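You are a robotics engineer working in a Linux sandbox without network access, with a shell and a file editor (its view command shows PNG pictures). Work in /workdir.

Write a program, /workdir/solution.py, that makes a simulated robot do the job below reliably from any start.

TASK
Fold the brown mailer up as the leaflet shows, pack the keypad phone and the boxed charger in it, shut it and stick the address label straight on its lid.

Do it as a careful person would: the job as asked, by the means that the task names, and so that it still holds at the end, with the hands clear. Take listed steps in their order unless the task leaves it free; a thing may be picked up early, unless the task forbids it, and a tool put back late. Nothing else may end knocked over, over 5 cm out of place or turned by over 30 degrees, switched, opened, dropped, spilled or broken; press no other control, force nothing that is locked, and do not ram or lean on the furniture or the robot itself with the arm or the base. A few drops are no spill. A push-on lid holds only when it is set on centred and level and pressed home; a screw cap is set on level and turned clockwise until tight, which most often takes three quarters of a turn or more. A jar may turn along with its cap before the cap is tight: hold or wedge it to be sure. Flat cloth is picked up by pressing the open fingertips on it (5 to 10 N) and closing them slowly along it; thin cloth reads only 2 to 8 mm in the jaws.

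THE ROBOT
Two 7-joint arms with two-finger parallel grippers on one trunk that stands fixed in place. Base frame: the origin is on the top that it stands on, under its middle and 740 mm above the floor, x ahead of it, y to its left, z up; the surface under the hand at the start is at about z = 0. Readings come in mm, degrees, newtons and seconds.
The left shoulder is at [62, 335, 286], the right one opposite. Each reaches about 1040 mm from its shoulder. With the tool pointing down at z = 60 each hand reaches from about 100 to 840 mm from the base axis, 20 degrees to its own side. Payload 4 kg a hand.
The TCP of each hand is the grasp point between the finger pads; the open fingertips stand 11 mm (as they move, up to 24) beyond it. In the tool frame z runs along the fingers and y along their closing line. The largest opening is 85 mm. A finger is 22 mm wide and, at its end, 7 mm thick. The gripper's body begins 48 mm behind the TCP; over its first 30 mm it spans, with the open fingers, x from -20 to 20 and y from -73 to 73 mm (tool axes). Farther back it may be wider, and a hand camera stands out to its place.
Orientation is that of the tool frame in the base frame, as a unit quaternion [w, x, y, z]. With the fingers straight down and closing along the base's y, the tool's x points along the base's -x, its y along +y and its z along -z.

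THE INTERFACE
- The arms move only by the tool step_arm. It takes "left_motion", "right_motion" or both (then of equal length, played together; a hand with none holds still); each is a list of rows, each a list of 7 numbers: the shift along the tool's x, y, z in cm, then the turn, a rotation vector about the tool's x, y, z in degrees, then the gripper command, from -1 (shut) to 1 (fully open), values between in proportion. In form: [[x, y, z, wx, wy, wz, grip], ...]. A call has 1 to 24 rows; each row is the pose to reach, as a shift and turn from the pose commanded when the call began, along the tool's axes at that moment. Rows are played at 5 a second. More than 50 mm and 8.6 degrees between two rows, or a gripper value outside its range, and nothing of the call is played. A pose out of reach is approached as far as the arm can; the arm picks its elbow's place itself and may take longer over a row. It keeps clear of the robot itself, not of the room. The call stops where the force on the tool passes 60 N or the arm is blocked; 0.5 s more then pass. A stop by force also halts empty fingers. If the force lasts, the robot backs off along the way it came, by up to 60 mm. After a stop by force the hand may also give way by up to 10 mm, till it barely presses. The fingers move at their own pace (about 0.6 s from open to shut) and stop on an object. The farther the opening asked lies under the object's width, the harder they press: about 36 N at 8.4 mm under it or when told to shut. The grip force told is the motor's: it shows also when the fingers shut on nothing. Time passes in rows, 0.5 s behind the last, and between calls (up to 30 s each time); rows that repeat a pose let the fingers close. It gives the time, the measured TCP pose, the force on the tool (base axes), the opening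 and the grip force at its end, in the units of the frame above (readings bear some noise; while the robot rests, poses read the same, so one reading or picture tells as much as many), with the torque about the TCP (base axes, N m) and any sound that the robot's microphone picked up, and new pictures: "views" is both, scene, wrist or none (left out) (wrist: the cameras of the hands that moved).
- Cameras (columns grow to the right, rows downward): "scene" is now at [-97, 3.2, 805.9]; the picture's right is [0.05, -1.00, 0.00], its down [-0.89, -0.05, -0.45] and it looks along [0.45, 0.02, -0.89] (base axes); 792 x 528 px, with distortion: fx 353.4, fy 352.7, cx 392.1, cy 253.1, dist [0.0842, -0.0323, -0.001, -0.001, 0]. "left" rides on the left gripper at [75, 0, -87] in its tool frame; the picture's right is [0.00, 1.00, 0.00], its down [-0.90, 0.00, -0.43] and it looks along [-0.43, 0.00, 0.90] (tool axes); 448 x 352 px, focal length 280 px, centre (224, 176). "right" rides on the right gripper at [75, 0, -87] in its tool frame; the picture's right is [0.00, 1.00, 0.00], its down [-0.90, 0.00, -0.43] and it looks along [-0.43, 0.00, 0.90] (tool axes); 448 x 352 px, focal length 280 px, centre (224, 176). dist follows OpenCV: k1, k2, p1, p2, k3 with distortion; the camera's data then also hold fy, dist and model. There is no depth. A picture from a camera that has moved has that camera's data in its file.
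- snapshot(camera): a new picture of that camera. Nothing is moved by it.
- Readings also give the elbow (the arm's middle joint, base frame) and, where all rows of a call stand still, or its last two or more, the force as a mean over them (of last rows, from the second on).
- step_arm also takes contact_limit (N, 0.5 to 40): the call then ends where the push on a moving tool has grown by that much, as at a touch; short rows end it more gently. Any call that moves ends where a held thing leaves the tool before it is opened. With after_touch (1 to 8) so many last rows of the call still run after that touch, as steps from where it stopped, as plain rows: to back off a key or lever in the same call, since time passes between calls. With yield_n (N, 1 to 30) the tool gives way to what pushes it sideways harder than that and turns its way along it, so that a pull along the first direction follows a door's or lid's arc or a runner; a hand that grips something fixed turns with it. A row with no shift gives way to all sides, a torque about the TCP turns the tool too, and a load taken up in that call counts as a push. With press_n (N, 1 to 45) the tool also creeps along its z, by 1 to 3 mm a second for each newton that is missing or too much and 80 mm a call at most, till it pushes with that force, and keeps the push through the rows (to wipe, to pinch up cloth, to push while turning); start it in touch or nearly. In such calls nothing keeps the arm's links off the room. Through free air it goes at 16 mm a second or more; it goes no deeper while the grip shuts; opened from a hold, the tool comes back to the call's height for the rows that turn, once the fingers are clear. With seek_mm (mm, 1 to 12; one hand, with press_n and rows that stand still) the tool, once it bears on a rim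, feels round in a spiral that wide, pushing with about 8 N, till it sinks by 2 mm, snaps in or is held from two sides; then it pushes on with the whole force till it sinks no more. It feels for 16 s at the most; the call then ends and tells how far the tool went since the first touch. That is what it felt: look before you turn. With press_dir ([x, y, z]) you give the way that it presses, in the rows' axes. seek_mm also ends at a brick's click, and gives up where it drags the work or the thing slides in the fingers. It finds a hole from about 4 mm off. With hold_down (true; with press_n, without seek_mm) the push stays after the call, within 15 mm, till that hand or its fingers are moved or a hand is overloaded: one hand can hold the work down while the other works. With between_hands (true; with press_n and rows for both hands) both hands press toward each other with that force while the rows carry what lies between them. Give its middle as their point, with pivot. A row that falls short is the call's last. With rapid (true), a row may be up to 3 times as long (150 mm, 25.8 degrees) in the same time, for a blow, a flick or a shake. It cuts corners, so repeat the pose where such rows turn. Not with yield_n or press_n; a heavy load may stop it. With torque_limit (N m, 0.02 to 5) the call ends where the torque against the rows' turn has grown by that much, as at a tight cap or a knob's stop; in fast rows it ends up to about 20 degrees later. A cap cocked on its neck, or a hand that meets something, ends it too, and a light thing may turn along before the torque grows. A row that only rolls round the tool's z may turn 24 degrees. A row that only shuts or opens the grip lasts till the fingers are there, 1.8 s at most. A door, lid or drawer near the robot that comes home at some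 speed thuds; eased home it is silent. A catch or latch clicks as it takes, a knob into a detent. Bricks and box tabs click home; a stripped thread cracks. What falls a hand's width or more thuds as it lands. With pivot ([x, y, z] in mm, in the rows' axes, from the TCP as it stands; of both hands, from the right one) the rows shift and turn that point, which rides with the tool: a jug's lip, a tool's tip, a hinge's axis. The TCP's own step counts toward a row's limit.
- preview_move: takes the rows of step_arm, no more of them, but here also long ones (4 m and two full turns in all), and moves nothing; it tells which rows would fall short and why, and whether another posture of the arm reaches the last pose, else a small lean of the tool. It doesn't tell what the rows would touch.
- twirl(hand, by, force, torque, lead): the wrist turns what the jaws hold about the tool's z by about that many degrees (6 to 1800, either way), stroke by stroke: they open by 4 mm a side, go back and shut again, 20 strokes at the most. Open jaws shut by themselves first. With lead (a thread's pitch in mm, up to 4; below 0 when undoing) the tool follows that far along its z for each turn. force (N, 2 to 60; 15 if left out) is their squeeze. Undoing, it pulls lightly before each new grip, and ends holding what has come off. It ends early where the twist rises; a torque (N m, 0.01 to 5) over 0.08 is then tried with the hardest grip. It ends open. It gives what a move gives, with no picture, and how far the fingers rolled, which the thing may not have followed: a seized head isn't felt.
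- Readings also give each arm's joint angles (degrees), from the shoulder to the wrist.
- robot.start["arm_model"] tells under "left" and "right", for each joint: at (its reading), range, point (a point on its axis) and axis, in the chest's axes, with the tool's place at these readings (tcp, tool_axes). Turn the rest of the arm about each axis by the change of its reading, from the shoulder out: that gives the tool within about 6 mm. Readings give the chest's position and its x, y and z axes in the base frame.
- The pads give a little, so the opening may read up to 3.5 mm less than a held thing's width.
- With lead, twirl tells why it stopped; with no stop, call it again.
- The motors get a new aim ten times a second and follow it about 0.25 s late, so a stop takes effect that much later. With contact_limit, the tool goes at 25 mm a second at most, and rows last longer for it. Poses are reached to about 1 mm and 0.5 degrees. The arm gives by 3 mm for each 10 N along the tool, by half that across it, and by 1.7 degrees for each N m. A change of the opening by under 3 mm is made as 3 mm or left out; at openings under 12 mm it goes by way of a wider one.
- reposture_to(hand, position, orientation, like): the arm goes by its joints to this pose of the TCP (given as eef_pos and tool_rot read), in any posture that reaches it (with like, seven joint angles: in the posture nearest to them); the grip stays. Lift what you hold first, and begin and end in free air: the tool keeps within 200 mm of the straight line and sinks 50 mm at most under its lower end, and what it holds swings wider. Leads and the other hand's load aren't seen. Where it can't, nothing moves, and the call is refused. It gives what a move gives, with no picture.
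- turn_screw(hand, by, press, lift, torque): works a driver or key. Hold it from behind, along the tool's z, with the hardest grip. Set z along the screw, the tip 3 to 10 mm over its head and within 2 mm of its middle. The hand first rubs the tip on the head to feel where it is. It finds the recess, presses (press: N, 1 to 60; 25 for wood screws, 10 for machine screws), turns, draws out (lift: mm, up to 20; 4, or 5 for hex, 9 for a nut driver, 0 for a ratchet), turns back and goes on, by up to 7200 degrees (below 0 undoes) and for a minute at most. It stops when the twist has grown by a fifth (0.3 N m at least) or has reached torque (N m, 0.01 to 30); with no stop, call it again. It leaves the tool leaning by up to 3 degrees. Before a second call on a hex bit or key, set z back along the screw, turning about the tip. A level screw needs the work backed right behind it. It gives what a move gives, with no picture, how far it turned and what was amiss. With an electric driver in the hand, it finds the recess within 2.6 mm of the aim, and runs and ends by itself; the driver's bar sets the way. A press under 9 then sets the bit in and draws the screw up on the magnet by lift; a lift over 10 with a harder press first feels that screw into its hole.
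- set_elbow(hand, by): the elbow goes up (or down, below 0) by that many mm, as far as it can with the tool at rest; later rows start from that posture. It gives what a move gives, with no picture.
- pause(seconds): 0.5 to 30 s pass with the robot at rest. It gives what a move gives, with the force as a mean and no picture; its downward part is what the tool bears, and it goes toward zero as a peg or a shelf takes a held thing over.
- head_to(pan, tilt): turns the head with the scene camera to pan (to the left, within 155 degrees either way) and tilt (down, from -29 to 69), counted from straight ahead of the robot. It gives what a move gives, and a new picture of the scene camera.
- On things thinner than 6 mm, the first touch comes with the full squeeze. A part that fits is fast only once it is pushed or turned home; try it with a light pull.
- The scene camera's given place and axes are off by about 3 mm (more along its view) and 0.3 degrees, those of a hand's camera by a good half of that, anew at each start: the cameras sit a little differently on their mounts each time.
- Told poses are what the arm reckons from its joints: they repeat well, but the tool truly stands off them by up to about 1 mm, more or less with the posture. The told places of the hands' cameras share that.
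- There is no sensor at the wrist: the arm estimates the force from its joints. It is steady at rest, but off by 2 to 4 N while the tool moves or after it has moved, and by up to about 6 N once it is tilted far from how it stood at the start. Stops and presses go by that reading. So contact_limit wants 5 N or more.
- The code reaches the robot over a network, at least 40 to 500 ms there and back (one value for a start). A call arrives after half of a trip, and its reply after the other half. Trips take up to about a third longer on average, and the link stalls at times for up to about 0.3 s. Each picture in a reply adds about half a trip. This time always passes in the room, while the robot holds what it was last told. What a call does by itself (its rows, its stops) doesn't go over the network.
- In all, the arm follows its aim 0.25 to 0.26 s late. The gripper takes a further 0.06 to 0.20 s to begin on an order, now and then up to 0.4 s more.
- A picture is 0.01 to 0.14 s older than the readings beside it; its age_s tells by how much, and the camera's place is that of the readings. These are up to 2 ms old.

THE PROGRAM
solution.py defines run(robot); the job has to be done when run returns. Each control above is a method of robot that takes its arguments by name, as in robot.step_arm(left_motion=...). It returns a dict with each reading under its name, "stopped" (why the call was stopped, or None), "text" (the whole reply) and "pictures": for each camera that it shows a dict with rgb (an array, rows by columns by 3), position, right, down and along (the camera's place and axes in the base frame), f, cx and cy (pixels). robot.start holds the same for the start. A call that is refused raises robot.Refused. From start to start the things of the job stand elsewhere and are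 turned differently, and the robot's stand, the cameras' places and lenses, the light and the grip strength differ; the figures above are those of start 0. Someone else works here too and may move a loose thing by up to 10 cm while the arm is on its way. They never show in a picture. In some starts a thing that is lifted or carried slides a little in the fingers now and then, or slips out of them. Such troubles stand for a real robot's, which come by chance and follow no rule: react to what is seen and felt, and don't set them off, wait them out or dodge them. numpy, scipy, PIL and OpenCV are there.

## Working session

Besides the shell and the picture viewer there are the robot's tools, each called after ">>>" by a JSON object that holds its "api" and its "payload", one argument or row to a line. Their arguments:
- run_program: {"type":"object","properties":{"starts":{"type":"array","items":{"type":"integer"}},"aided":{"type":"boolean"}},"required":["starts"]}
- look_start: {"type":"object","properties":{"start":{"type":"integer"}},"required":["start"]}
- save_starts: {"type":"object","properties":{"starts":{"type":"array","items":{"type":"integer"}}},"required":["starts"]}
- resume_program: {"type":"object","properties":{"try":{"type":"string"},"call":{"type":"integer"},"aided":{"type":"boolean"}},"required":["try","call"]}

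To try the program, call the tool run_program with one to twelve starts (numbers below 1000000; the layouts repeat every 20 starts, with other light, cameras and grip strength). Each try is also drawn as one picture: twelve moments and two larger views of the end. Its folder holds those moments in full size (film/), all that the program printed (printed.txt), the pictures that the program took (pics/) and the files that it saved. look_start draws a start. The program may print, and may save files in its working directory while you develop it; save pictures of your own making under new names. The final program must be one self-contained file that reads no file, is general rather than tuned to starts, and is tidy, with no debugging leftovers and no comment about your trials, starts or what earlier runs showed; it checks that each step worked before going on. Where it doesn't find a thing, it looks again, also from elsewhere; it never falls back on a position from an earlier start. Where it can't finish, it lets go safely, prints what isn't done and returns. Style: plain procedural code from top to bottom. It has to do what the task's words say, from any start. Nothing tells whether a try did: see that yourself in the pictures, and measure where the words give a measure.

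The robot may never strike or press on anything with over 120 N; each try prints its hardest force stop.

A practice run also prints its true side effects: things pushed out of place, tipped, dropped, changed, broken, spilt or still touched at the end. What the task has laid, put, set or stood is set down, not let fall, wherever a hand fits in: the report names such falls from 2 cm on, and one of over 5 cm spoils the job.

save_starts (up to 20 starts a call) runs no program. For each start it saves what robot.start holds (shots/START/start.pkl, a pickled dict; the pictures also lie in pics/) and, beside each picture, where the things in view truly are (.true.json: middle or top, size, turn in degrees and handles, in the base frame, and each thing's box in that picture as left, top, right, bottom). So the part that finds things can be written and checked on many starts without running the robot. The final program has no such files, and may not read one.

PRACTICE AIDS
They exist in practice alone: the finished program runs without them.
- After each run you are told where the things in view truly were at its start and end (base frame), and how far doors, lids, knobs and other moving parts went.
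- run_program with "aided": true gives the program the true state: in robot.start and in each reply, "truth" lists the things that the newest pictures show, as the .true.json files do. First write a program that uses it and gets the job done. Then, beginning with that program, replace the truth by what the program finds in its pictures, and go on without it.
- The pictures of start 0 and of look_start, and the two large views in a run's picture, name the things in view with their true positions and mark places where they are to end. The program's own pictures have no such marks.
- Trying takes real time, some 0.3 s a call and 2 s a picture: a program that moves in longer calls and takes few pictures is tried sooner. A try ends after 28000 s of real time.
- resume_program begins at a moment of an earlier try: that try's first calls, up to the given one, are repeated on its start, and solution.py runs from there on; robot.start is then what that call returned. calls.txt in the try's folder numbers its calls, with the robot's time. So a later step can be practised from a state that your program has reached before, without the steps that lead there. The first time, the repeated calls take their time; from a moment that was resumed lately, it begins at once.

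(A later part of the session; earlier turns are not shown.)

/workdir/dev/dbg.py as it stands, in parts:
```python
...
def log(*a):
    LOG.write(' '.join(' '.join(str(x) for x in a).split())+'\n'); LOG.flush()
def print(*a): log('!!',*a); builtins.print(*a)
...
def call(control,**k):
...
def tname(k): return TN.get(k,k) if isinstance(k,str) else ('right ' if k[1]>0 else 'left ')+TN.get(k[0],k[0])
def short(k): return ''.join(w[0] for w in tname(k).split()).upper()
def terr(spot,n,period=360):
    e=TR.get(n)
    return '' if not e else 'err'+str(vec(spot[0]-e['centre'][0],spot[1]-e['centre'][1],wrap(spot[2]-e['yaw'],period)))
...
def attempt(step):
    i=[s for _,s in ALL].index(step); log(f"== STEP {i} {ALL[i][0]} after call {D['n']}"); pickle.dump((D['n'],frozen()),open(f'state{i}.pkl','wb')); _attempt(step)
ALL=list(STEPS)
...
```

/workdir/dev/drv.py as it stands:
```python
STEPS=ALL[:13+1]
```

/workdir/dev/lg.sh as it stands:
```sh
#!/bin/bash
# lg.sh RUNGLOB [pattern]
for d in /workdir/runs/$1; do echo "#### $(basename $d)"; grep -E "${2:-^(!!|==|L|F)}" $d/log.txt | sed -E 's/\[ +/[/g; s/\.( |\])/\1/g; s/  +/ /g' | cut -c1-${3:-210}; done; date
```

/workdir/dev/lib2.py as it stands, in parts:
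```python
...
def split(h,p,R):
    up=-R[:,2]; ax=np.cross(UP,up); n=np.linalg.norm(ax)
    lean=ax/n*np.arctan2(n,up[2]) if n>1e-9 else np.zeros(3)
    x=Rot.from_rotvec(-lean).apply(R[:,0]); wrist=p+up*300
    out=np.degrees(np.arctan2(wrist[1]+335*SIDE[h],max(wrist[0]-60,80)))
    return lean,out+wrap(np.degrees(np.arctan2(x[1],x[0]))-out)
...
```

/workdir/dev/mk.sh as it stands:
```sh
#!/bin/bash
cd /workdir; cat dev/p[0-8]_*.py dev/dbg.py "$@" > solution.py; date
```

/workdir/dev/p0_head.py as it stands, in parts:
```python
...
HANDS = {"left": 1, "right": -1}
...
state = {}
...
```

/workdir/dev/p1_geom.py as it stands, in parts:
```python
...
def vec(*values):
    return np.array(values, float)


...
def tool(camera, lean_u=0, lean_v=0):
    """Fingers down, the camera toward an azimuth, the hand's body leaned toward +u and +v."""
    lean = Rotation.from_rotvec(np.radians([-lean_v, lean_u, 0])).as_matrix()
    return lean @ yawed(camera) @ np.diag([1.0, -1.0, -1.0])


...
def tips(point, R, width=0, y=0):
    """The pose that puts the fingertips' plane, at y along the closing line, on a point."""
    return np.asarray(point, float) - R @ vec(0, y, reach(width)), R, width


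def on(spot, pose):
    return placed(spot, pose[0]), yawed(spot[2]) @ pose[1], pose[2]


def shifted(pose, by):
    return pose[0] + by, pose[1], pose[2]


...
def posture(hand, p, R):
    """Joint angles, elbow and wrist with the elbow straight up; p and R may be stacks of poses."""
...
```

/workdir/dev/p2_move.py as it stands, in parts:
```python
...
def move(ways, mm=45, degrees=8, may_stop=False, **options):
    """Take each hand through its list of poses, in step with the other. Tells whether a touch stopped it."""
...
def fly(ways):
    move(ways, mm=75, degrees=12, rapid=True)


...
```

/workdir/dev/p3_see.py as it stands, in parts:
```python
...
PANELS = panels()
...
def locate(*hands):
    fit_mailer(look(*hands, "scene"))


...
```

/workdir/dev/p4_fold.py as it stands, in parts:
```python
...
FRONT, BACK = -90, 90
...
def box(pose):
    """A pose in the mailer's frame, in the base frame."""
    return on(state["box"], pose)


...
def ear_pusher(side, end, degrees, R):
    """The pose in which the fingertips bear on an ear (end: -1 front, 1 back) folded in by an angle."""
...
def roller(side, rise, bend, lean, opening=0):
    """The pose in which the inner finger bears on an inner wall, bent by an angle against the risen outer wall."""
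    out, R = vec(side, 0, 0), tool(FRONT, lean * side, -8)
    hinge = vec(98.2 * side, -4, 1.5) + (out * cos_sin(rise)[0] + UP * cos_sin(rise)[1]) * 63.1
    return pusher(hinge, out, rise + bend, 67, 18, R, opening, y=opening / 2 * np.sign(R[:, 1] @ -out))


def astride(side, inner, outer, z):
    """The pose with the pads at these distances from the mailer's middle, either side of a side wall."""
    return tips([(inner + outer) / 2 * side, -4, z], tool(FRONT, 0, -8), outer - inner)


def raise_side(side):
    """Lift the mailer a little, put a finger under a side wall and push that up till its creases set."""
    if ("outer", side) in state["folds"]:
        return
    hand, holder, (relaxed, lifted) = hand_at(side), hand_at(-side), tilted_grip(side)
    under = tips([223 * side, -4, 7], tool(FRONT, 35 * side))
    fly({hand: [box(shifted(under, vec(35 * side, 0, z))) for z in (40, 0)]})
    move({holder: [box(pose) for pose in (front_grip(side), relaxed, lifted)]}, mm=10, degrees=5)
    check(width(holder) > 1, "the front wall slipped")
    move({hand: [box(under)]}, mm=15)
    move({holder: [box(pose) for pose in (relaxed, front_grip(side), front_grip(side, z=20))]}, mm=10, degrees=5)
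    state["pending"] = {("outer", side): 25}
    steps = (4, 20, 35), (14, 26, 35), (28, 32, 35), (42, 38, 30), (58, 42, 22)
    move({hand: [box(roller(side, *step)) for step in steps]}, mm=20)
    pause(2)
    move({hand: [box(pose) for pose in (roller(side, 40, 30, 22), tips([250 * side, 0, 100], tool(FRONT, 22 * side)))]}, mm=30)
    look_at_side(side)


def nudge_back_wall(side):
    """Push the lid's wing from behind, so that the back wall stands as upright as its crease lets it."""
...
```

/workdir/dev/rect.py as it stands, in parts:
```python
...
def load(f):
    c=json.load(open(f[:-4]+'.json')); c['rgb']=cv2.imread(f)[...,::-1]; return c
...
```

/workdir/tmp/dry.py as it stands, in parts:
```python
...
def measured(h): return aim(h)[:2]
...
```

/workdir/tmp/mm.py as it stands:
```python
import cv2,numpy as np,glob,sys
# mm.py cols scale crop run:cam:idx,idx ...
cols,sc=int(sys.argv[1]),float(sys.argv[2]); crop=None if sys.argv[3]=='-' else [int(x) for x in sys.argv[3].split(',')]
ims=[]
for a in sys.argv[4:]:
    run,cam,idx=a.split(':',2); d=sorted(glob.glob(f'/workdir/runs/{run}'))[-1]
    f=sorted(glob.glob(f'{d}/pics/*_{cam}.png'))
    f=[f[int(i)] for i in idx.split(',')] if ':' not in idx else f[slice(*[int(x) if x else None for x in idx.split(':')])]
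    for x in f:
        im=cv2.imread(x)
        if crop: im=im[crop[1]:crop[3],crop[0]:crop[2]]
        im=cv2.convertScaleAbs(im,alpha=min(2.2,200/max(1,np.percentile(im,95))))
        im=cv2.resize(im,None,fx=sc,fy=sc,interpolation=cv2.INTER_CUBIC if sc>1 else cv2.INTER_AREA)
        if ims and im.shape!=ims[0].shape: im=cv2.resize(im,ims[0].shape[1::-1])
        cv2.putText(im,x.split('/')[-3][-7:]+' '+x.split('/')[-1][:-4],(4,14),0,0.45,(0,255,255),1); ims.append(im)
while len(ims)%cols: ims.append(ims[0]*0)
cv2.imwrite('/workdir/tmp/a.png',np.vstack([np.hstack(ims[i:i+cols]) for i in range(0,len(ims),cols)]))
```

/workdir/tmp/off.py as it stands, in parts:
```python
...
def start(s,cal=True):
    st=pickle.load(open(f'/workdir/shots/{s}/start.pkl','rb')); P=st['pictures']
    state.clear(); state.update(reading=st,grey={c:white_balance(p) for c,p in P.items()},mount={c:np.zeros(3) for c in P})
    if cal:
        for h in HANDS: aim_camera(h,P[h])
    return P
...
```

```bash
cd /workdir && grep -v "^\['time" runs/030_start19/log.txt | cut -c1-140 | grep -B9 -A3 -m1 click; sed -n '/def roll_side/,/def wing_pusher/p' runs/030_start19/solution.py | grep -v '^$' | head -30; ls runs/050_start145/film
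```

```text
#166 step_arm ['heard: click, click']
#166 seated right tip [-94. -4.2 67.2] F [-4.4 7.6 31.2] w 0.0 q [ 16 42 -26 95 15 54 -46] t 266.4
#168 snap right BW=88 FW=91 LFE=90 LIW=97 LOW=90 LWT=82 TF=81 | [417.0, 29.0, 2.0] 91.0 t0
CALL 168
def roll_side(side):
    """Raise an outer wall over the ears and roll its inner wall down against it."""
    hand, gap = hand_at(side), 62
    fly({hand: [box(tips([250 * side, 0, z], tool(FRONT, 25 * side))) for z in (110, 35)]})
    steps = (20, 15, 25), (32, 25, 25), (46, 35, 25), (60, 40, 20), (72, 42, 14, 20), (84, 44, 7, 40), (93, 48, 0, gap)
    move({hand: [box(roller(side, *step)) for step in steps]}, mm=25)
    move({hand: [box(roller(side, 93, bend, 0, gap)) for bend in (66, 82)]}, mm=10)
    for steps in (((53, 113, 59), (54, 104, 49), (60, 102, 38), (69, 101, 30)), ((80, 100, 26),) * 2, ((94.7, 94.7, 25),)):
        move({hand: [box(astride(side, *step)) for step in steps]}, mm=6, may_stop=True)
    rep(hand, 'shut'); snap(hand)
    move({hand: [box(astride(side, 82, 108, 27))]})
    move({hand: [box(astride(side, 82, 108, 78)), box(astride(side, 95, 95, 78))]}, may_stop=True)
def seat_tabs(side):
    """Press on a rolled wall's top, so that its tabs click into their slots."""
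    hand = hand_at(side)
    move({hand: [box(astride(side, 95, 95, z)) for z in (78, 70)]})
    move({hand: [box(astride(side, 95, 95, 52))]}, mm=5)
    rep(hand, 'seated')
    move({hand: [box(astride(side, 95, 95, 85))]}, mm=16)
    snap(hand)
def wing_pusher(side, u, ahead, opening):
00_0s.png
01_33s.png
02_48s.png
03_83s.png
04_121s.png
05_169s.png
06_209s.png
07_256s.png
08_319s.png
09_356s.png
10_417s.png
11_440s.png
```

```bash
cd /workdir && cat > dev/res2.py <<'E'
# res2.py CODEFILE RUN:N ... : build a solution that resumes at snapshot N (or step sN) of any of these runs, then runs CODEFILE's drive()
import sys,pickle,base64,subprocess,glob,gzip
S={}
for a in sys.argv[2:]:
    g,n=a.split(':'); d=sorted(glob.glob(f'/workdir/runs/{g}'))[-1]
    if n[0]=='s': i=int(n[1:]); n,s=pickle.load(open(f'{d}/state{i}.pkl','rb'))
    else:
        i=None; n=int(n); r=pickle.load(gzip.open(f'{d}/look{n:03d}.pkl')); s={k:r[k] for k in r if k in ('reading','folds','pending','packed','load','clicks','labelled','aim','grey','mount','walls','box','mat','label','phone','charger','source','lay','lost')}
    S[tuple(s['reading']['left_eef_pos'])+tuple(s['reading']['right_eef_pos'])]=(n,i,s); print('resume',d.split('/')[-1],'call',n)
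open('/workdir/dev/drv.py','w').write(f'''
def wake(robot):
    S=pickle.loads(base64.b64decode({base64.b64encode(pickle.dumps(S))!r}))
    D['n'],D['i'],s=S[min(S,key=lambda k:np.linalg.norm(vec(*k)-[*robot.start['left_eef_pos'],*robot.start['right_eef_pos']])) if len(S)>1 else [*S][0]]; state.update(s,robot=robot)
def run(robot,_run=run):
    wake(robot)
    try: drive()
    except Trouble as t: print('TROUBLE',t)
def steps(a,b=13):
    for _,s in ALL[a:b+1]: attempt(s)
''')
subprocess.run(['/workdir/dev/mk.sh','dev/drv.py',sys.argv[1]])
E
cat >> dev/dbg.py <<'E'
def T(tag,cam='scene',*names):
    D['fresh']=set(); call('snapshot',camera=cam); e=TR.get('brown mailer')
    log(f"T{D['n']}",tag,' '.join(f"{short(k)}{TR[tname(k)]['now']:.0f}" for k in PANELS if tname(k) in D['fresh'] and abs(TR[tname(k)].get('now',0))>4),terr(state['box'],'brown mailer'))
E
dev/lg.sh 050_start145 '^L' 200 | tail -7; dev/lg.sh 050_start14[348] '^(L|!!)' 200 | grep -B1 'fold did not set' | head -12
```

```text
L159 fold_side [455 -18 90] err[-0.6 -0.8 -0.4] 39:0/88:6/117:2 A0.96 FW90 TF84 BW76
L167 fold_ear [456 -17 89] err[-0.3 -0.7 -0.8] V0.78 42:0/83:5/123:2 A0.97 FW91 TF84 BW75 LFE90
L175 fold_ear [455 -18 89] err[0.1 -2.3 -0.9] V0.81 43:0/107:8/104:3 A0.96 FW91 TF84 BW72/68 LFE90 LBE90
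L186 raise_side [457 -21 88] err[-0.3 -2.1 -0.8] V0.92 41:1/68:37/95:12 A0.93 FW92 TF84 BW69 LFE90 LBE90 LOW31/37
L211 recover [452 -18 90] err[-1.8 -1.7 -0.9] 47:23/64:35/87:34 A0.74 FW92/80 TF83 BW78 LFE90 LBE90 LOW32/49 ?LWT=42 ?LIW=58
L217 fold_side [452 -18 90] err[-1.8 -1.7 -0.9] 4:92/20:82/84:25 FW92/80 TF83 BW78 LFE90 LBE90 LOW32/49 ?LWT=42 ?LIW=58
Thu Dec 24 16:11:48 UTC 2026
L154 fold_ear [441 -242 100] err[0.7 1.1 -0.8] V-0.01 49:0/84:5/118:1 A0.97 FW93/90 TF83 BW77 ?LFE=93
!! Trying again: the fold did not set: [('front ear', -1)]
--
L158 fold_ear [424 89 120] err[-0.5 0.9 -0 ] V0.00 74:0/92:6/109:4 A0.97 TF72 FW91 BW77 ?LFE=92
!! Trying again: the fold did not set: [('front ear', -1)]
--
L172 fold_ear [501 -198 89] err[-1.1 -1 -0.7] V-0.02 42:0/92:7/88:14 A0.96 FW89 TF81 BW82/73 ?LFE=90
!! Trying again: the fold did not set: [('front ear', -1)]
--
L203 fold_ear [500 -195 90] err[-0.9 -1.1 0.2] V0.01 41:1/95:5/108:1 A0.97 FW89 TF81 BW73 ?LFE=94
!! Stopped: the fold did not set: [('front ear', -1)] Not done: folding one side, folding the other side, placing the mailer, packing the phone, packing the charger, shutting the lid, laying the label
```

```bash
cd /workdir && sed -i 's/state\["pending"\] = {("outer", side): 25}/state["pending"] = {("outer", side): 37}/' dev/p4_fold.py && cat > dev/x1.py <<'E'
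def drive():
    side=-1; hand='right'
    locate(*HANDS); raise_side(side); nudge_back_wall(side); T('nudged',hand)
    fly({hand: [box(tips([250 * side, 0, z], tool(FRONT, 25 * side))) for z in (110, 35)]})
    steps = (20, 15, 25), (32, 25, 25), (46, 35, 25), (60, 40, 20), (72, 42, 14, 20), (84, 44, 7, 40), (93, 48, 0, 62)
    move({hand: [box(roller(side, *step)) for step in steps]}, mm=25)
    move({hand: [box(roller(side, 93, bend, 0, 62)) for bend in (66, 82)]}, mm=10)
    inward = (53, 113, 59), (54, 104, 49), (60, 102, 38), (69, 101, 29), (77, 100, 24)
    for steps in (inward, [(82, 101, 28)] * 2, [(94.7, 94.7, 31)]):
        move({hand: [box(astride(side, *step)) for step in steps]}, mm=6, may_stop=True)
    T('pinched',hand)
    move({hand: [box(astride(side, 82, 108, 29))]}); T('opened',hand)
    move({hand: [box(astride(side, 82, 108, 78)), box(astride(side, 95, 95, 78))]}); T('up',hand)
    for z in (70,66,62,58,52):
        move({hand: [box(astride(side, 95, 95, z))]},mm=5); T(f'z{z}',hand)
    move({hand: [box(astride(side, 95, 95, 85))]}, mm=16); T('end',hand)
E
python dev/res2.py dev/x1.py 050_start145:175
```

```text
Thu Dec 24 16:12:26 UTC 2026
resume 050_start145 call 175
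```

>>> {"api": "resume_program", "payload": {
  "try": "050_start145",
  "call": 175,
  "aided": true
}}

```text
start 145: the program ran to its end; ended at 410 s after 41 calls; force stops 0; side effects: post box front is still touched; picture: runs/051_start145/film.png
truly, at the start (base frame, mm): brown mailer middle [344.0, 218.0, 2.0], turned -84.0 degrees; keypad phone middle [167.0, 581.0, 8.0], turned 146.0 degrees; brown mailer inside top [348.0, 219.0, 3.0], turned -84.0 degrees; boxed charger middle [375.0, 647.0, 12.0], turned -42.0 degrees; address label middle [240.0, -131.0, 75.0], turned -54.0 degrees; brown mailer right inner wall middle [365.0, 20.0, 2.0], turned to 0.0 degrees (shut 90.0, open 0.0); brown mailer right wall top middle [362.0, 55.0, 2.0], turned to 0.0 degrees (shut 90.0, open 0.0); brown mailer right outer wall middle [358.0, 89.0, 2.0], turned to -0.0 degrees (shut 90.0, open 0.0); label feeder middle [270.0, -109.0, 38.0], turned -54.0 degrees; brown mailer right back ear middle [440.0, 109.0, 2.0], turned to 0.0 degrees (shut 90.0, open 0.0); brown mailer right front ear middle [273.0, 91.0, 2.0], turned to -0.0 degrees (shut 90.0, open 0.0); brown mailer right lid wing middle [525.0, 127.0, 2.0], turned to 0.0 degrees (shut 90.0, open 0.0); brown mailer back wall middle [429.0, 228.0, 2.0], turned to -0.0 degrees (shut 90.0, open 0.0); brown mailer front wall middle [259.0, 209.0, 2.0], turned to 0.0 degrees (shut 90.0, open 0.0); brown mailer lid middle [513.0, 237.0, 2.0], turned to -0.0 degrees (shut 90.0, open 0.0); brown mailer left inner wall middle [323.0, 416.0, 2.0], turned to 0.0 degrees (shut 90.0, open 0.0)
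truly, at the end (base frame, mm): brown mailer middle [456.0, -19.0, 2.0], turned 89.0 degrees; keypad phone middle [167.0, 581.0, 8.0], turned 146.0 degrees; brown mailer inside top [452.0, -19.0, 3.0], turned 89.0 degrees; boxed charger middle [375.0, 647.0, 12.0], turned -42.0 degrees; address label middle [240.0, -131.0, 75.0], turned -54.0 degrees; brown mailer left inner wall middle [454.0, -130.0, 71.0], turned to 59.5 degrees (shut 90.0, open 0.0); brown mailer front wall middle [510.0, -20.0, 33.0], turned to 90.3 degrees (shut 90.0, open 0.0); brown mailer left wall top middle [454.0, -158.0, 53.0], turned to 42.3 degrees (shut 90.0, open 0.0); brown mailer left front ear middle [484.0, -114.0, 32.0], turned to 89.4 degrees (shut 90.0, open 0.0); brown mailer right front ear middle [512.0, 99.0, 32.0], turned to -1.0 degrees (shut 90.0, open 0.0); brown mailer left lid wing middle [378.0, -127.0, 115.0], turned to 1.3 degrees (shut 90.0, open 0.0); brown mailer left outer wall middle [454.0, -137.0, 26.0], turned to 49.6 degrees (shut 90.0, open 0.0); brown mailer right outer wall middle [458.0, 111.0, 2.0], turned to 0.5 degrees (shut 90.0, open 0.0); brown mailer back wall middle [396.0, -18.0, 33.0], turned to 79.3 degrees (shut 90.0, open 0.0); brown mailer lid middle [380.0, -17.0, 115.0], turned to -0.8 degrees (shut 90.0, open 0.0); brown mailer tuck flap middle [396.0, -18.0, 174.0], turned to 85.1 degrees (shut 90.0, open 0.0)
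truly, parts that move: brown mailer right inner wall turns from 90 (shut) to 0 (open) degrees: 0 at the start, 0 to 0.9 on the way, 0.8 at the end; brown mailer right wall top turns from 90 (shut) to 0 (open) degrees: 0 at the start, -0.8 to 0.3 on the way, 0.3 at the end; brown mailer right outer wall turns from 90 (shut) to 0 (open) degrees: -0 at the start, -0 to 1.5 on the way, 0.5 at the end; brown mailer right back ear turns from 90 (shut) to 0 (open) degrees: 0 at the start, -7.4 to 0.2 on the way, -0.8 at the end; brown mailer right front ear turns from 90 (shut) to 0 (open) degrees: -0 at the start, -2.8 to -0 on the way, -1 at the end; brown mailer right lid wing turns from 90 (shut) to 0 (open) degrees: 0 at the start, 0 to 0.2 on the way, 0.2 at the end; brown mailer back wall turns from 90 (shut) to 0 (open) degrees: -0 at the start, -0.2 to 139.7 on the way, 79.3 at the end; brown mailer front wall turns from 90 (shut) to 0 (open) degrees: 0 at the start, 0 to 135.9 on the way, 90.3 at the end
```

```bash
cd /workdir && dev/lg.sh 051_start145 '^(T|m.*drive|!!)' 130 | sed -E 's/FW9. //; s/TF8. //' | tail -26; ls runs/051_start145/pics | grep right | tail -12 | tr '\n' ' '; python tmp/mm.py 4 0.75 - '051_start145:right:-9' '051_start145:right:-8' '051_start145:right:-7' '051_start145:right:-3'
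```

```text
#### 051_start145
T193 nudged BW82 LFE90 err[-1 -2.1 -0.6]
m194 drive t385 R[-251 -0 35] F[2 -1 0] w0.0
m195 drive t388 R[-92 -4 102] F[-1 -2 3] w61.9
m196 drive t390 R[-77 -4 73] F[-1 -2 3] w61.9
m197 drive t392 R[-86 -5 26] F[1 -4 6] w23.1
m198 drive t394 R[-91 -4 28] F[3 -2 2] w19.1
m199 drive t395 R[-94 -4 30] F[1 1 0] w9.2
T200 pinched BW82 LFE90 LOW90 LWT69 LIW111 err[0 -1.1 -0.6]
m201 drive t397 R[-95 -4 29] F[1 -1 -0] w26.5
T202 opened BW82 LFE90 LOW89 LWT68 LIW101 err[-1 -2.1 -0.6]
m203 drive t400 R[-95 -4 78] F[0 1 3] w0.0
T204 up BW80 LFE89 LOW50 LWT44 LIW64 err[-1 -2.1 -0.6]
m205 drive t401 R[-95 -4 70] F[1 -2 -1] w0.0
T206 z70 BW80 LFE89 LOW49 LWT48 LIW69 err[-1 -3.1 -0.6]
m207 drive t403 R[-95 -5 69] F[0 1 3] w0.0
T208 z66 BW80 LFE89 LOW49 LWT48 LIW70 err[-1 -2.1 -0.6]
m209 drive t404 R[-94 -5 68] F[0 2 13] w0.0
T210 z62 BW80 LFE89 LOW50 LWT48 LIW70 err[-1 -2.1 -0.6]
m211 drive t406 R[-93 -5 68] F[-0 3 20] w0.0
T212 z58 BW81 LFE89 LOW50 LWT48 LIW70 err[-1 -2.1 -0.6]
m213 drive t407 R[-91 -5 68] F[1 5 31] w0.0
T214 z52 BW81 LFE89 LOW52 LWT48 LIW70 err[-1 -2.1 -0.6]
m215 drive t409 R[-95 -4 85] F[-0 -0 0] w0.0
T216 end BW80 LFE89 LOW50 LWT42 LIW60 err[0 -2.1 -0.6]
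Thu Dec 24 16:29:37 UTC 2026
240_right.json 240_right.png 242_right.json 242_right.png 244_right.json 244_right.png 246_right.json 246_right.png 248_right.json 248_right.png 250_right.json 250_right.png 
```

View /workdir/tmp/a.png

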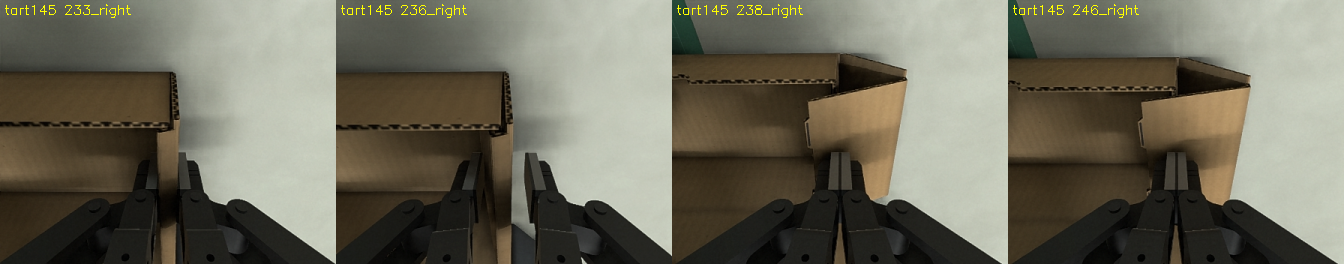

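```bash
cd /workdir && python - <<'E'
s=open('dev/x1.py').read()
s=s.replace("[(94.7, 94.7, 31)]","[(92.2, 97.2, 31)]").replace("    T('pinched',hand)\n","""    T('pinched',hand); log('grip',state['reading'][hand+'_gripper_force'])
    for z in (25,19,13):
        move({hand: [box(astride(side, 92.2, 97.2, z))]}, mm=3, may_stop=True); T(f'drag{z}',hand)
""").replace("108, 29))]}); T","108, 24))]}); T").replace("(70,66,62,58,52)","(70,52)")
open('dev/x1.py','w').write(s)
E
python dev/res2.py dev/x1.py 050_start145:175
```

```text
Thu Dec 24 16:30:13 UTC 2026
resume 050_start145 call 175
```

>>> {"api": "resume_program", "payload": {
  "try": "050_start145",
  "call": 175,
  "aided": true
}}

```text
start 145: the program ran to its end; ended at 411 s after 41 calls; force stops 0; side effects: post box front is still touched; picture: runs/052_start145/film.png
truly, at the start (base frame, mm): brown mailer middle [344.0, 218.0, 2.0], turned -84.0 degrees; keypad phone middle [167.0, 581.0, 8.0], turned 146.0 degrees; brown mailer inside top [348.0, 219.0, 3.0], turned -84.0 degrees; boxed charger middle [375.0, 647.0, 12.0], turned -42.0 degrees; address label middle [240.0, -131.0, 75.0], turned -54.0 degrees; brown mailer right inner wall middle [365.0, 20.0, 2.0], turned to 0.0 degrees (shut 90.0, open 0.0); brown mailer right wall top middle [362.0, 55.0, 2.0], turned to 0.0 degrees (shut 90.0, open 0.0); brown mailer right outer wall middle [358.0, 89.0, 2.0], turned to -0.0 degrees (shut 90.0, open 0.0); label feeder middle [270.0, -109.0, 38.0], turned -54.0 degrees; brown mailer right back ear middle [440.0, 109.0, 2.0], turned to 0.0 degrees (shut 90.0, open 0.0); brown mailer right front ear middle [273.0, 91.0, 2.0], turned to -0.0 degrees (shut 90.0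, open 0.0); brown mailer right lid wing middle [525.0, 127.0, 2.0], turned to 0.0 degrees (shut 90.0, open 0.0); brown mailer back wall middle [429.0, 228.0, 2.0], turned to -0.0 degrees (shut 90.0, open 0.0); brown mailer front wall middle [259.0, 209.0, 2.0], turned to 0.0 degrees (shut 90.0, open 0.0); brown mailer lid middle [513.0, 237.0, 2.0], turned to -0.0 degrees (shut 90.0, open 0.0); brown mailer left inner wall middle [323.0, 416.0, 2.0], turned to 0.0 degrees (shut 90.0, open 0.0)
truly, at the end (base frame, mm): brown mailer middle [456.0, -18.0, 2.0], turned 89.0 degrees; keypad phone middle [167.0, 581.0, 8.0], turned 146.0 degrees; brown mailer inside top [452.0, -18.0, 3.0], turned 89.0 degrees; boxed charger middle [375.0, 647.0, 12.0], turned -42.0 degrees; address label middle [240.0, -131.0, 75.0], turned -54.0 degrees; brown mailer front wall middle [509.0, -19.0, 33.0], turned to 90.4 degrees (shut 90.0, open 0.0); brown mailer left wall top middle [454.0, -113.0, 66.0], turned to 80.3 degrees (shut 90.0, open 0.0); brown mailer left lid wing middle [395.0, -127.0, 118.0], turned to 1.4 degrees (shut 90.0, open 0.0); brown mailer left inner wall middle [454.0, -110.0, 35.0], turned to 98.9 degrees (shut 90.0, open 0.0); brown mailer left outer wall middle [454.0, -117.0, 34.0], turned to 89.6 degrees (shut 90.0, open 0.0); brown mailer left front ear middle [484.0, -114.0, 32.0], turned to 89.5 degrees (shut 90.0, open 0.0); brown mailer right front ear middle [512.0, 99.0, 32.0], turned to -1.0 degrees (shut 90.0, open 0.0); brown mailer right outer wall middle [458.0, 112.0, 2.0], turned to 0.5 degrees (shut 90.0, open 0.0); brown mailer back wall middle [401.0, -17.0, 33.0], turned to 87.9 degrees (shut 90.0, open 0.0); brown mailer lid middle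 [397.0, -17.0, 117.0], turned to -0.8 degrees (shut 90.0, open 0.0); brown mailer tuck flap middle [422.0, -17.0, 173.0], turned to 85.1 degrees (shut 90.0, open 0.0)
truly, parts that move: brown mailer right inner wall turns from 90 (shut) to 0 (open) degrees: 0 at the start, 0 to 0 on the way, 0 at the end; brown mailer right wall top turns from 90 (shut) to 0 (open) degrees: 0 at the start, -0.8 to 0.3 on the way, 0.3 at the end; brown mailer right outer wall turns from 90 (shut) to 0 (open) degrees: -0 at the start, -0 to 1.6 on the way, 0.5 at the end; brown mailer right back ear turns from 90 (shut) to 0 (open) degrees: 0 at the start, -0.8 to 0 on the way, -0.8 at the end; brown mailer right front ear turns from 90 (shut) to 0 (open) degrees: -0 at the start, -1 to -0 on the way, -1 at the end; brown mailer right lid wing turns from 90 (shut) to 0 (open) degrees: 0 at the start, 0 to 0 on the way, 0 at the end; brown mailer back wall turns from 90 (shut) to 0 (open) degrees: -0 at the start, -0 to 87.9 on the way, 87.9 at the end; brown mailer front wall turns from 90 (shut) to 0 (open) degrees: 0 at the start, 0 to 90.8 on the way, 90.4 at the end
```

```bash
cd /workdir && dev/lg.sh 052_start145 '^(T|m.*drive|!!|grip)' 130 | sed -E 's/FW9. //; s/TF8. //' | tail -22
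```

```text
m198 drive t394 R[-91 -4 28] F[3 -1 2] w19.1
m199 drive t395 R[-94 -4 31] F[3 -2 2] w9.2
T200 pinched BW82 LFE90 LOW90 LWT69 LIW111 err[0.2 -0.9 -0.2]
grip 14.9
m201 drive t397 R[-94 -4 30] F[0 3 10] w9.7
T202 drag25 BW82 LFE90 LOW90 LWT69 LIW111 err[0.2 -0.9 -0.2]
m203 drive t399 R[-94 -4 30] F[-1 5 21] w9.7
T204 drag19 BW82 LFE90 LOW90 LWT71 LIW110 err[0.2 -0.9 -0.2]
m205 drive t401 R[-94 -5 27] F[-1 4 26] w9.7
T206 drag13 BW82 LFE90 LOW90 LWT74 LIW106 err[0.2 -0.9 -0.2]
m207 drive t403 R[-95 -4 24] F[-1 -2 1] w26.5
T208 opened BW82 LFE90 LOW90 LWT73 LIW106 err[0.2 -2.9 -0.2]
m209 drive t405 R[-95 -4 78] F[3 -1 -2] w0.0
T210 up BW82 LFE90 LOW90 LWT73 LIW106 err[0.2 -1.9 -0.2]
m211 drive t407 R[-95 -4 70] F[-1 -2 0] w0.0
T212 z70 BW82 LFE90 LOW90 LWT73 LIW106 err[0.2 -1.9 -0.2]
m213 drive t409 R[-93 -5 67] F[-3 7 30] w0.0
!! m213 drive ['heard: click, click']
T214 z52 BW83 LFE90 LOW90 LWT80 LIW99 err[0.2 -1.9 -0.2]
m215 drive t411 R[-95 -4 85] F[-1 -2 1] w0.0
T216 end BW88 LFE90 LOW90 LWT80 LIW99 err[0.2 -2.9 -0.2]
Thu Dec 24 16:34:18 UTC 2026
```

```bash
cd /workdir && dev/lg.sh 050_start146 '.' 140 | grep -B5 -A2 -m2 -E 'Trying again' | cut -c1-150; dev/lg.sh 050_start146 '^== ' | tr '\n' ' '; dev/lg.sh 050_start147 '.' 140 | grep -B4 -m1 -E 'Trying again'; python - <<'E'
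import cv2,glob,numpy as np
a=[cv2.imread(sorted(glob.glob(f'/workdir/runs/050_start{s}/film/*'))[i]) for s,i in ((146,-1),(147,-1))]
print(a[0].shape); cv2.imwrite('/workdir/tmp/a.png',np.hstack([cv2.resize(x,None,fx=640/x.shape[1],fy=640/x.shape[1]) for x in a]))
E
```

```text
m74 pinch t160 R[-1 221 28] F[-1 1 -1] w2.8
m75 slide t166 R[239 280 31] F[-7 8 -2] w3.2
m76 slide t171 R[149 101 29] F[-1 3 1] w2.8
m77 slide t173 R[118 57 29] F[-1 -0 -1] w2.8
!! m77 slide ['right hand out of reach, approached as far as the arm can: row 6 (row 6: joint 6, 7 at its end (1 is at the shoulder); short 
!! Trying again: a pose was out of reach
m78 withdraw t175 R[118 57 29] F[-1 -0 -0] w16.8
m79 withdraw t176 R[119 57 105] F[1 1 -3] w16.8
--
L126 raise_lid [365 -119 0] err[0.1 2.6 0.2] 9:4/79:2/82:0 A0.98 TF85 FW80
m127 hold t284 R[-0 -0 3] F[-2 -5 24] w0.0
m128 pinch t285 L[0 221 30] F[-1 0 -1] w40.0
m129 pinch t286 L[-0 220 28] F[-0 1 0] w3.2
!! m129 pinch ['stopped in row 1 (right hand): the force on the tool passed its limit at 60 N (the readings are from after the stop); the co
!! Trying again: stopped in row 1 (right hand): the force on the tool passed its limit at 60 N (the readings are from after the stop); the c
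m130 withdraw t288 L[0 220 28] F[-0 0 0] w16.8
m131 withdraw t289 L[0 220 104] F[-0 -0 1] w16.8
#### 050_start146 == STEP 0 finding the things after call 0 == STEP 1 raising one end after call 18 == STEP 2 raising the other end after call 37 == slide [365 -135 0] == slide [365 -120 0] == STEP 3 raising the lid after call 119 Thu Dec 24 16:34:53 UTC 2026 m169 fold_ear t291 R[-191 -15 100] F[-1 1 -1] w0.0
L172 fold_ear [338 271 100] err[1.3 0.6 -0.3] V0.52 74:0/80:7/91:0 A0.97 FW93 TF85 BW80/75 LFE90/94
m173 fold_ear t293 R[-175 5 45] F[1 1 0] w0.0
!! m173 fold_ear ['the right upper arm leant on something, up to 136 N', 'stopped in row 5 (right hand): the arm was blocked (upper arm on s
!! Trying again: stopped in row 5 (right hand): the arm was blocked (upper arm on something outside); the commanded pose is now the measured
(400, 640, 3)
```

View /workdir/tmp/a.png

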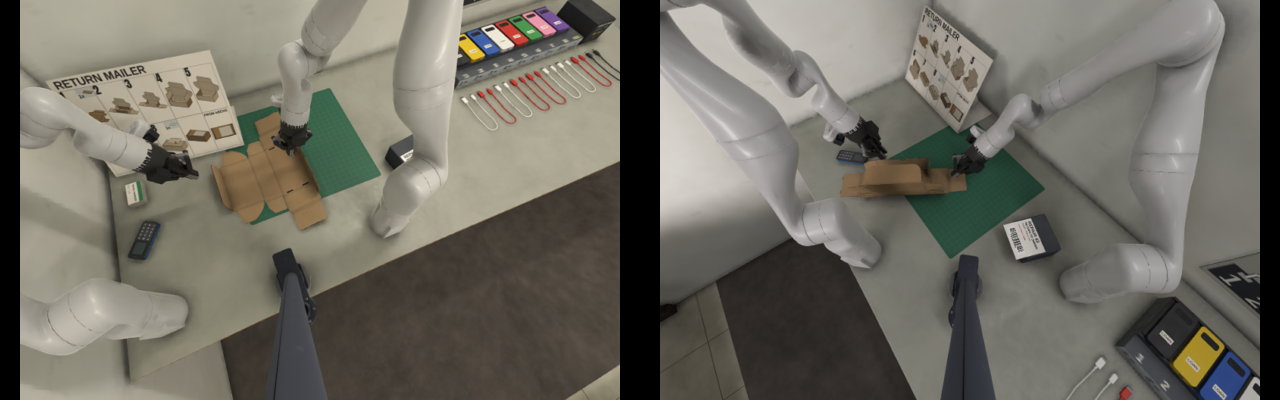

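```bash
cd /workdir && cat > tmp/t4.py <<'E'
exec(open('/workdir/tmp/off.py').read())
for s in (147,145,141):
    last=None; out=[]
    for f in sorted(glob.glob(f'/workdir/runs/050_start{s}/look*.pkl')):
        r=pickle.load(gzip.open(f)); state['reading']=rd=r['reading']
        if rd.get('time')==last: continue
        last=rd.get('time')
        o=f"{f[-7:-4]} {r['who'][:10]}"
        for h in HANDS:
            q,e,w=posture(h,*measured(h)); d=vec(*rd[h+'_elbow'])-e
            o+=f" {h[0]}:{np.linalg.norm(d):.0f}/q3={rd[h+'_joint angles'][2]:.0f}"
        out.append(o)
    print(s,' | '.join(out[2:]))
print(rd['right_joint angles'],[ (j['range']) for j in pickle.load(open('/workdir/shots/0/start.pkl','rb'))['arm_model']['right']['joints']])
E
python tmp/t4.py; grep -h "q \[" runs/030_start19/log.txt runs/029_start19/log.txt | grep -i ear | cut -c1-140 | head
```

```text
147 020 seek l:7/q3=11 r:4/q3=8 | 026 raise_end l:26/q3=-6 r:18/q3=-4 | 039 raise_end l:28/q3=-7 r:55/q3=-20 | 045 pick l:54/q3=22 r:54/q3=-20 | 061 slide l:10/q3=-1 r:5/q3=-0 | 068 slide l:21/q3=-5 r:5/q3=-0 | 074 raise_end l:13/q3=-3 r:4/q3=1 | 088 raise_end l:58/q3=-23 r:2/q3=2 | 094 raise_lid l:1/q3=2 r:13/q3=-2 | 108 raise_lid l:17/q3=-7 r:12/q3=-2 | 115 slide l:27/q3=-7 r:16/q3=10 | 123 slide l:60/q3=24 r:16/q3=10 | 129 fold_back_ l:34/q3=-9 r:37/q3=-13 | 137 fold_back_ l:36/q3=-9 r:32/q3=-19 | 143 slide l:3/q3=1 r:31/q3=-19 | 150 slide l:1/q3=2 r:32/q3=-19 | 156 fold_side l:14/q3=-4 r:46/q3=-14 | 162 fold_side l:31/q3=-8 r:46/q3=-14 | 170 fold_ear l:32/q3=-9 r:27/q3=-7 | 182 recover l:9/q3=-4 r:31/q3=-30 | 189 fold_side l:10/q3=-2 r:8/q3=-0 | 195 fold_side l:31/q3=-8 r:7/q3=-0
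145 017 seek l:3/q3=41 r:4/q3=3 | 027 seek l:62/q3=35 r:4/q3=3 | 033 raise_end l:58/q3=18 r:3/q3=1 | 046 raise_end l:57/q3=18 r:1/q3=2 | 053 slide l:4/q3=1 r:6/q3=6 | 061 slide l:73/q3=29 r:6/q3=6 | 067 raise_end l:58/q3=25 r:52/q3=-13 | 081 raise_end l:29/q3=16 r:58/q3=-14 | 088 raise_lid l:5/q3=0 r:12/q3=-2 | 102 raise_lid l:19/q3=-10 r:11/q3=-2 | 109 slide l:40/q3=-12 r:8/q3=16 | 117 slide l:33/q3=15 r:8/q3=16 | 123 fold_back_ l:23/q3=-5 r:35/q3=-10 | 131 fold_back_ l:23/q3=-5 r:38/q3=-15 | 138 slide l:1/q3=2 r:7/q3=7 | 145 slide l:1/q3=2 r:7/q3=7 | 151 fold_side l:30/q3=-8 r:6/q3=0 | 157 fold_side l:35/q3=-9 r:6/q3=0 | 165 fold_ear l:37/q3=-9 r:4/q3=1 | 173 fold_ear l:35/q3=-9 r:3/q3=2 | 184 raise_side l:37/q3=-9 r:19/q3=-5 | 209 recover l:8/q3=-3 r:8/q3=-3 | 215 fold_side l:11/q3=-2 r:10/q3=-2
141 022 raise_end l:2/q3=2 r:109/q3=-28 | 036 raise_end l:44/q3=-14 r:113/q3=-29 | 042 pick l:8/q3=-1 r:63/q3=-20 | 057 slide l:5/q3=4 r:12/q3=-2 | 066 slide l:4/q3=4 r:111/q3=46 | 072 raise_end l:5/q3=0 r:52/q3=-13 | 086 raise_end l:48/q3=-19 r:56/q3=-14 | 092 raise_lid l:6/q3=6 r:16/q3=-3 | 106 raise_lid l:11/q3=-5 r:16/q3=-3 | 113 slide l:28/q3=-8 r:8/q3=14 | 121 slide l:43/q3=18 r:8/q3=14 | 127 fold_back_ l:30/q3=-7 r:39/q3=-13 | 135 fold_back_ l:31/q3=-8 r:40/q3=-21 | 142 slide l:3/q3=1 r:7/q3=4 | 149 slide l:10/q3=7 r:6/q3=4 | 155 fold_side l:22/q3=-7 r:40/q3=-12 | 161 fold_side l:54/q3=-16 r:40/q3=-12 | 169 fold_ear l:56/q3=-16 r:33/q3=-10 | 177 fold_ear l:56/q3=-16 r:28/q3=-8 | 188 raise_side l:53/q3=-15 r:33/q3=-10 | 213 recover l:6/q3=-12 r:6/q3=-1 | 219 fold_side l:20/q3=-6 r:31/q3=-9 | 225 fold_side l:52/q3=-15 r:32/q3=-9Traceback (most recent call last):
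  File "/workdir/tmp/t4.py", line 14, in <module>
    print(rd['right_joint angles'],[ (j['range']) for j in pickle.load(open('/workdir/shots/0/start.pkl','rb'))['arm_model']['right']['joints']])
                                                           ~~~~~~~~~~~~~~~~~~~~~~~~~~~~~~~~~~~~~~~~~~~~~~~~~~~~~~~~~~~~~~~~~~~~~~~~~~^^^^^^^^^^
KeyError: 'joints'
```

```bash
cd /workdir && cat > tmp/t5.py <<'E'
exec(open('/workdir/tmp/off.py').read())
for b in ((338,271,100),(455,-18,90),(361,212,110),(305,329,101),(441,-242,100),(424,89,120)):
    side=-1; R=tool(FRONT,48*side,-8); start=shifted(ear_pusher(side,1,0,R),vec(0,14,0)); outside=shifted(start,vec(45*side,0,5)); beside=shifted(outside,vec(0,-75,15))
    print(b,*[posture('right',*on(b,p)[:2])[0][[0,1,3,4,5,6]].round().astype(int) for p in (tips([190*side,-15,100],tool(FRONT)),beside,outside,ear_pusher(side,1,160,R))])
am=pickle.load(open('/workdir/shots/0/start.pkl','rb'))['arm_model']['right']; print(am.keys() if isinstance(am,dict) else type(am)); print([j['range'] for j in (am if isinstance(am,list) else [v for v in am.values() if isinstance(v,list) and isinstance(v[0],dict)][0])])
E
python tmp/t5.py; dev/lg.sh 050_start147 '^!! m' 400 | head -3; dev/lg.sh 050_start146 '^!! m77' 500
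```

```text
(338, 271, 100) [ 52  40  84   0  56 -42] [ 27  51 110 -80  49  55] [ 30  51 124 -95  48  73] [ 41  53 106 -92  44  53]
(455, -18, 90) [ 17  29 106   0  45 -17] [-14  51 108 -53  59  58] [-17  51 121 -58  53  72] [  0  51 115 -70  52  64]
(361, 212, 110) [ 44  40  84   0  56 -24] [ 18  55  95 -58  60  46] [ 18  53 110 -66  54  60] [ 31  55  99 -70  53  47]
(305, 329, 101) [ 58  43  77   0  60 -47] [ 35  51 109 -86  47  53] [  40   51  121 -102   46   70] [ 49  55 102 -95  42  48]
(441, -242, 100) [-13  30 103   0  47  23] [-33  61  76 -27  85  56] [-39  59  88 -24  78  64] [-26  56  97 -34  70  61]
(424, 89, 120) [29 41 82  0 57  1] [  7  64  69 -40  81  42] [  4  59  86 -40  73  52] [ 16  60  84 -48  69  45]
dict_keys(['at', 'range', 'point', 'axis', 'slides', 'tcp', 'tool_axes'])
#### 050_start147
!! m173 fold_ear ['the right upper arm leant on something, up to 136 N', 'stopped in row 5 (right hand): the arm was blocked (upper arm on something outside); the commanded pose is now the measured one']
!! m174 withdraw ['the right upper arm leant on something, up to 15 N']
#### 050_start146
!! m77 slide ['right hand out of reach, approached as far as the arm can: row 6 (row 6: joint 6, 7 at its end (1 is at the shoulder); short by 7.0 mm and 2.0 degrees']
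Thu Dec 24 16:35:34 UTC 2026Traceback (most recent call last):
  File "/workdir/tmp/t5.py", line 5, in <module>
    am=pickle.load(open('/workdir/shots/0/start.pkl','rb'))['arm_model']['right']; print(am.keys() if isinstance(am,dict) else type(am)); print([j['range'] for j in (am if isinstance(am,list) else [v for v in am.values() if isinstance(v,list) and isinstance(v[0],dict)][0])])
                                                                                                                                                                                                     ~~~~~~~~~~~~~~~~~~~~~~~~~~~~~~~~~~~~~~~~~~~~~~~~~~~~~~~~~~~~~~~~~~~~~~~~^^^
IndexError: list index out of range
```

```bash
cd /workdir && dev/lg.sh 050_start146 '.' 260 | sed -n '/STEP 3/,$p' | grep -vE '^(!! (Try|Stop)|L)' | cut -c1-250 | tail -22 | cut -c1-170; python - <<'E'
import pickle,gzip,glob
for f in sorted(glob.glob('/workdir/runs/050_start146/look*.pkl'))[-9::3]:
    r=pickle.load(gzip.open(f)); rd=r['reading']; print(f[-7:],[rd[h+'_joint angles'] for h in ('left','right')],rd['left_elbow'],rd['right_elbow'])
print(pickle.load(open('/workdir/shots/0/start.pkl','rb'))['arm_model']['right']['range'])
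E
```

```text
m133 withdraw t292 R[-0 -13 77] F[1 0 -2] w0.0
m134 >rest t293 R[-0 -13 114] F[-1 -1 -4] w0.0
m135 >rest t294 L[6 344 231] F[-2 0 1] w16.8
m136 >rest t296 R[3 -107 241] F[1 3 -2] w0.0
m137 >rest t297 L[6 344 231] F[-2 0 1] w0.0
m141 >raise_lid t300 R[-0 -1 113] F[0 1 -1] w0.0
m142 >raise_lid t302 L[-0 226 103] F[-1 -1 0] w0.0
m143 >raise_lid t303 L[-1 226 95] F[-1 1 2] w40.0 R[-0 -1 29] F[1 1 -1] w0.0
m147 hold t306 R[-0 -0 3] F[-1 2 2] w0.0
m148 hold t307 R[-0 -0 3] F[-4 -2 23] w0.0
m149 pinch t309 L[-0 222 29] F[0 0 1] w40.0
m150 pinch t311 L[0 220 28] F[0 -3 1] w2.8
m151 raise_lid t313 L[-1 209 81] F[-3 -0 1] w2.8
m152 raise_lid t315 L[-0 209 130] F[-0 0 -0] w36.0
m153 raise_lid t317 L[-1 262 115] F[-2 1 1] w0.0
m154 scoop t319 L[0 233 56] F[0 1 1] w0.0
!! m154 scoop ['the left upper arm leant on something, up to 44 N', 'stopped in row 4 (left hand): the arm was blocked; the commanded pose is now the measured one']
m155 withdraw t320 L[0 233 56] F[1 1 1] w0.0
m156 withdraw t322 L[-0 265 124] F[-1 0 1] w0.0
m157 withdraw t323 R[1 1 3] F[-1 -0 2] w0.0
m158 withdraw t325 R[1 -12 77] F[0 2 -3] w0.0
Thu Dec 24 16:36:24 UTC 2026
124.pkl [[36.4, 25.1, 0.0, 114.7, 0.2, 40.3, -36.7], [17.7, 33.4, -11.1, 125.7, -9.3, 17.2, -18.1]] [207.2, 228.1, 667.0] [281.0, -265.0, 638.1]
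138.pkl [[22.2, 6.2, 3.9, 110.2, -0.3, 63.7, -18.3], [13.0, 5.7, -6.2, 108.9, 1.0, 65.5, -19.4]] [103.9, 318.0, 704.0] [101.0, -326.0, 705.1]
144.pkl [[35.4, 24.8, -1.0, 115.2, 0.9, 40.2, -37.1], [17.5, 31.9, -11.7, 125.4, -8.6, 18.9, -18.7]] [207.0, 232.0, 668.0] [273.1, -269.0, 644.1]
[[-175.0, 175.0], [-126.0, 126.0], [-175.0, 175.0], [2.0, 145.0], [-175.0, 175.0], [-117.0, 117.0], [-175.0, 175.0]]
```

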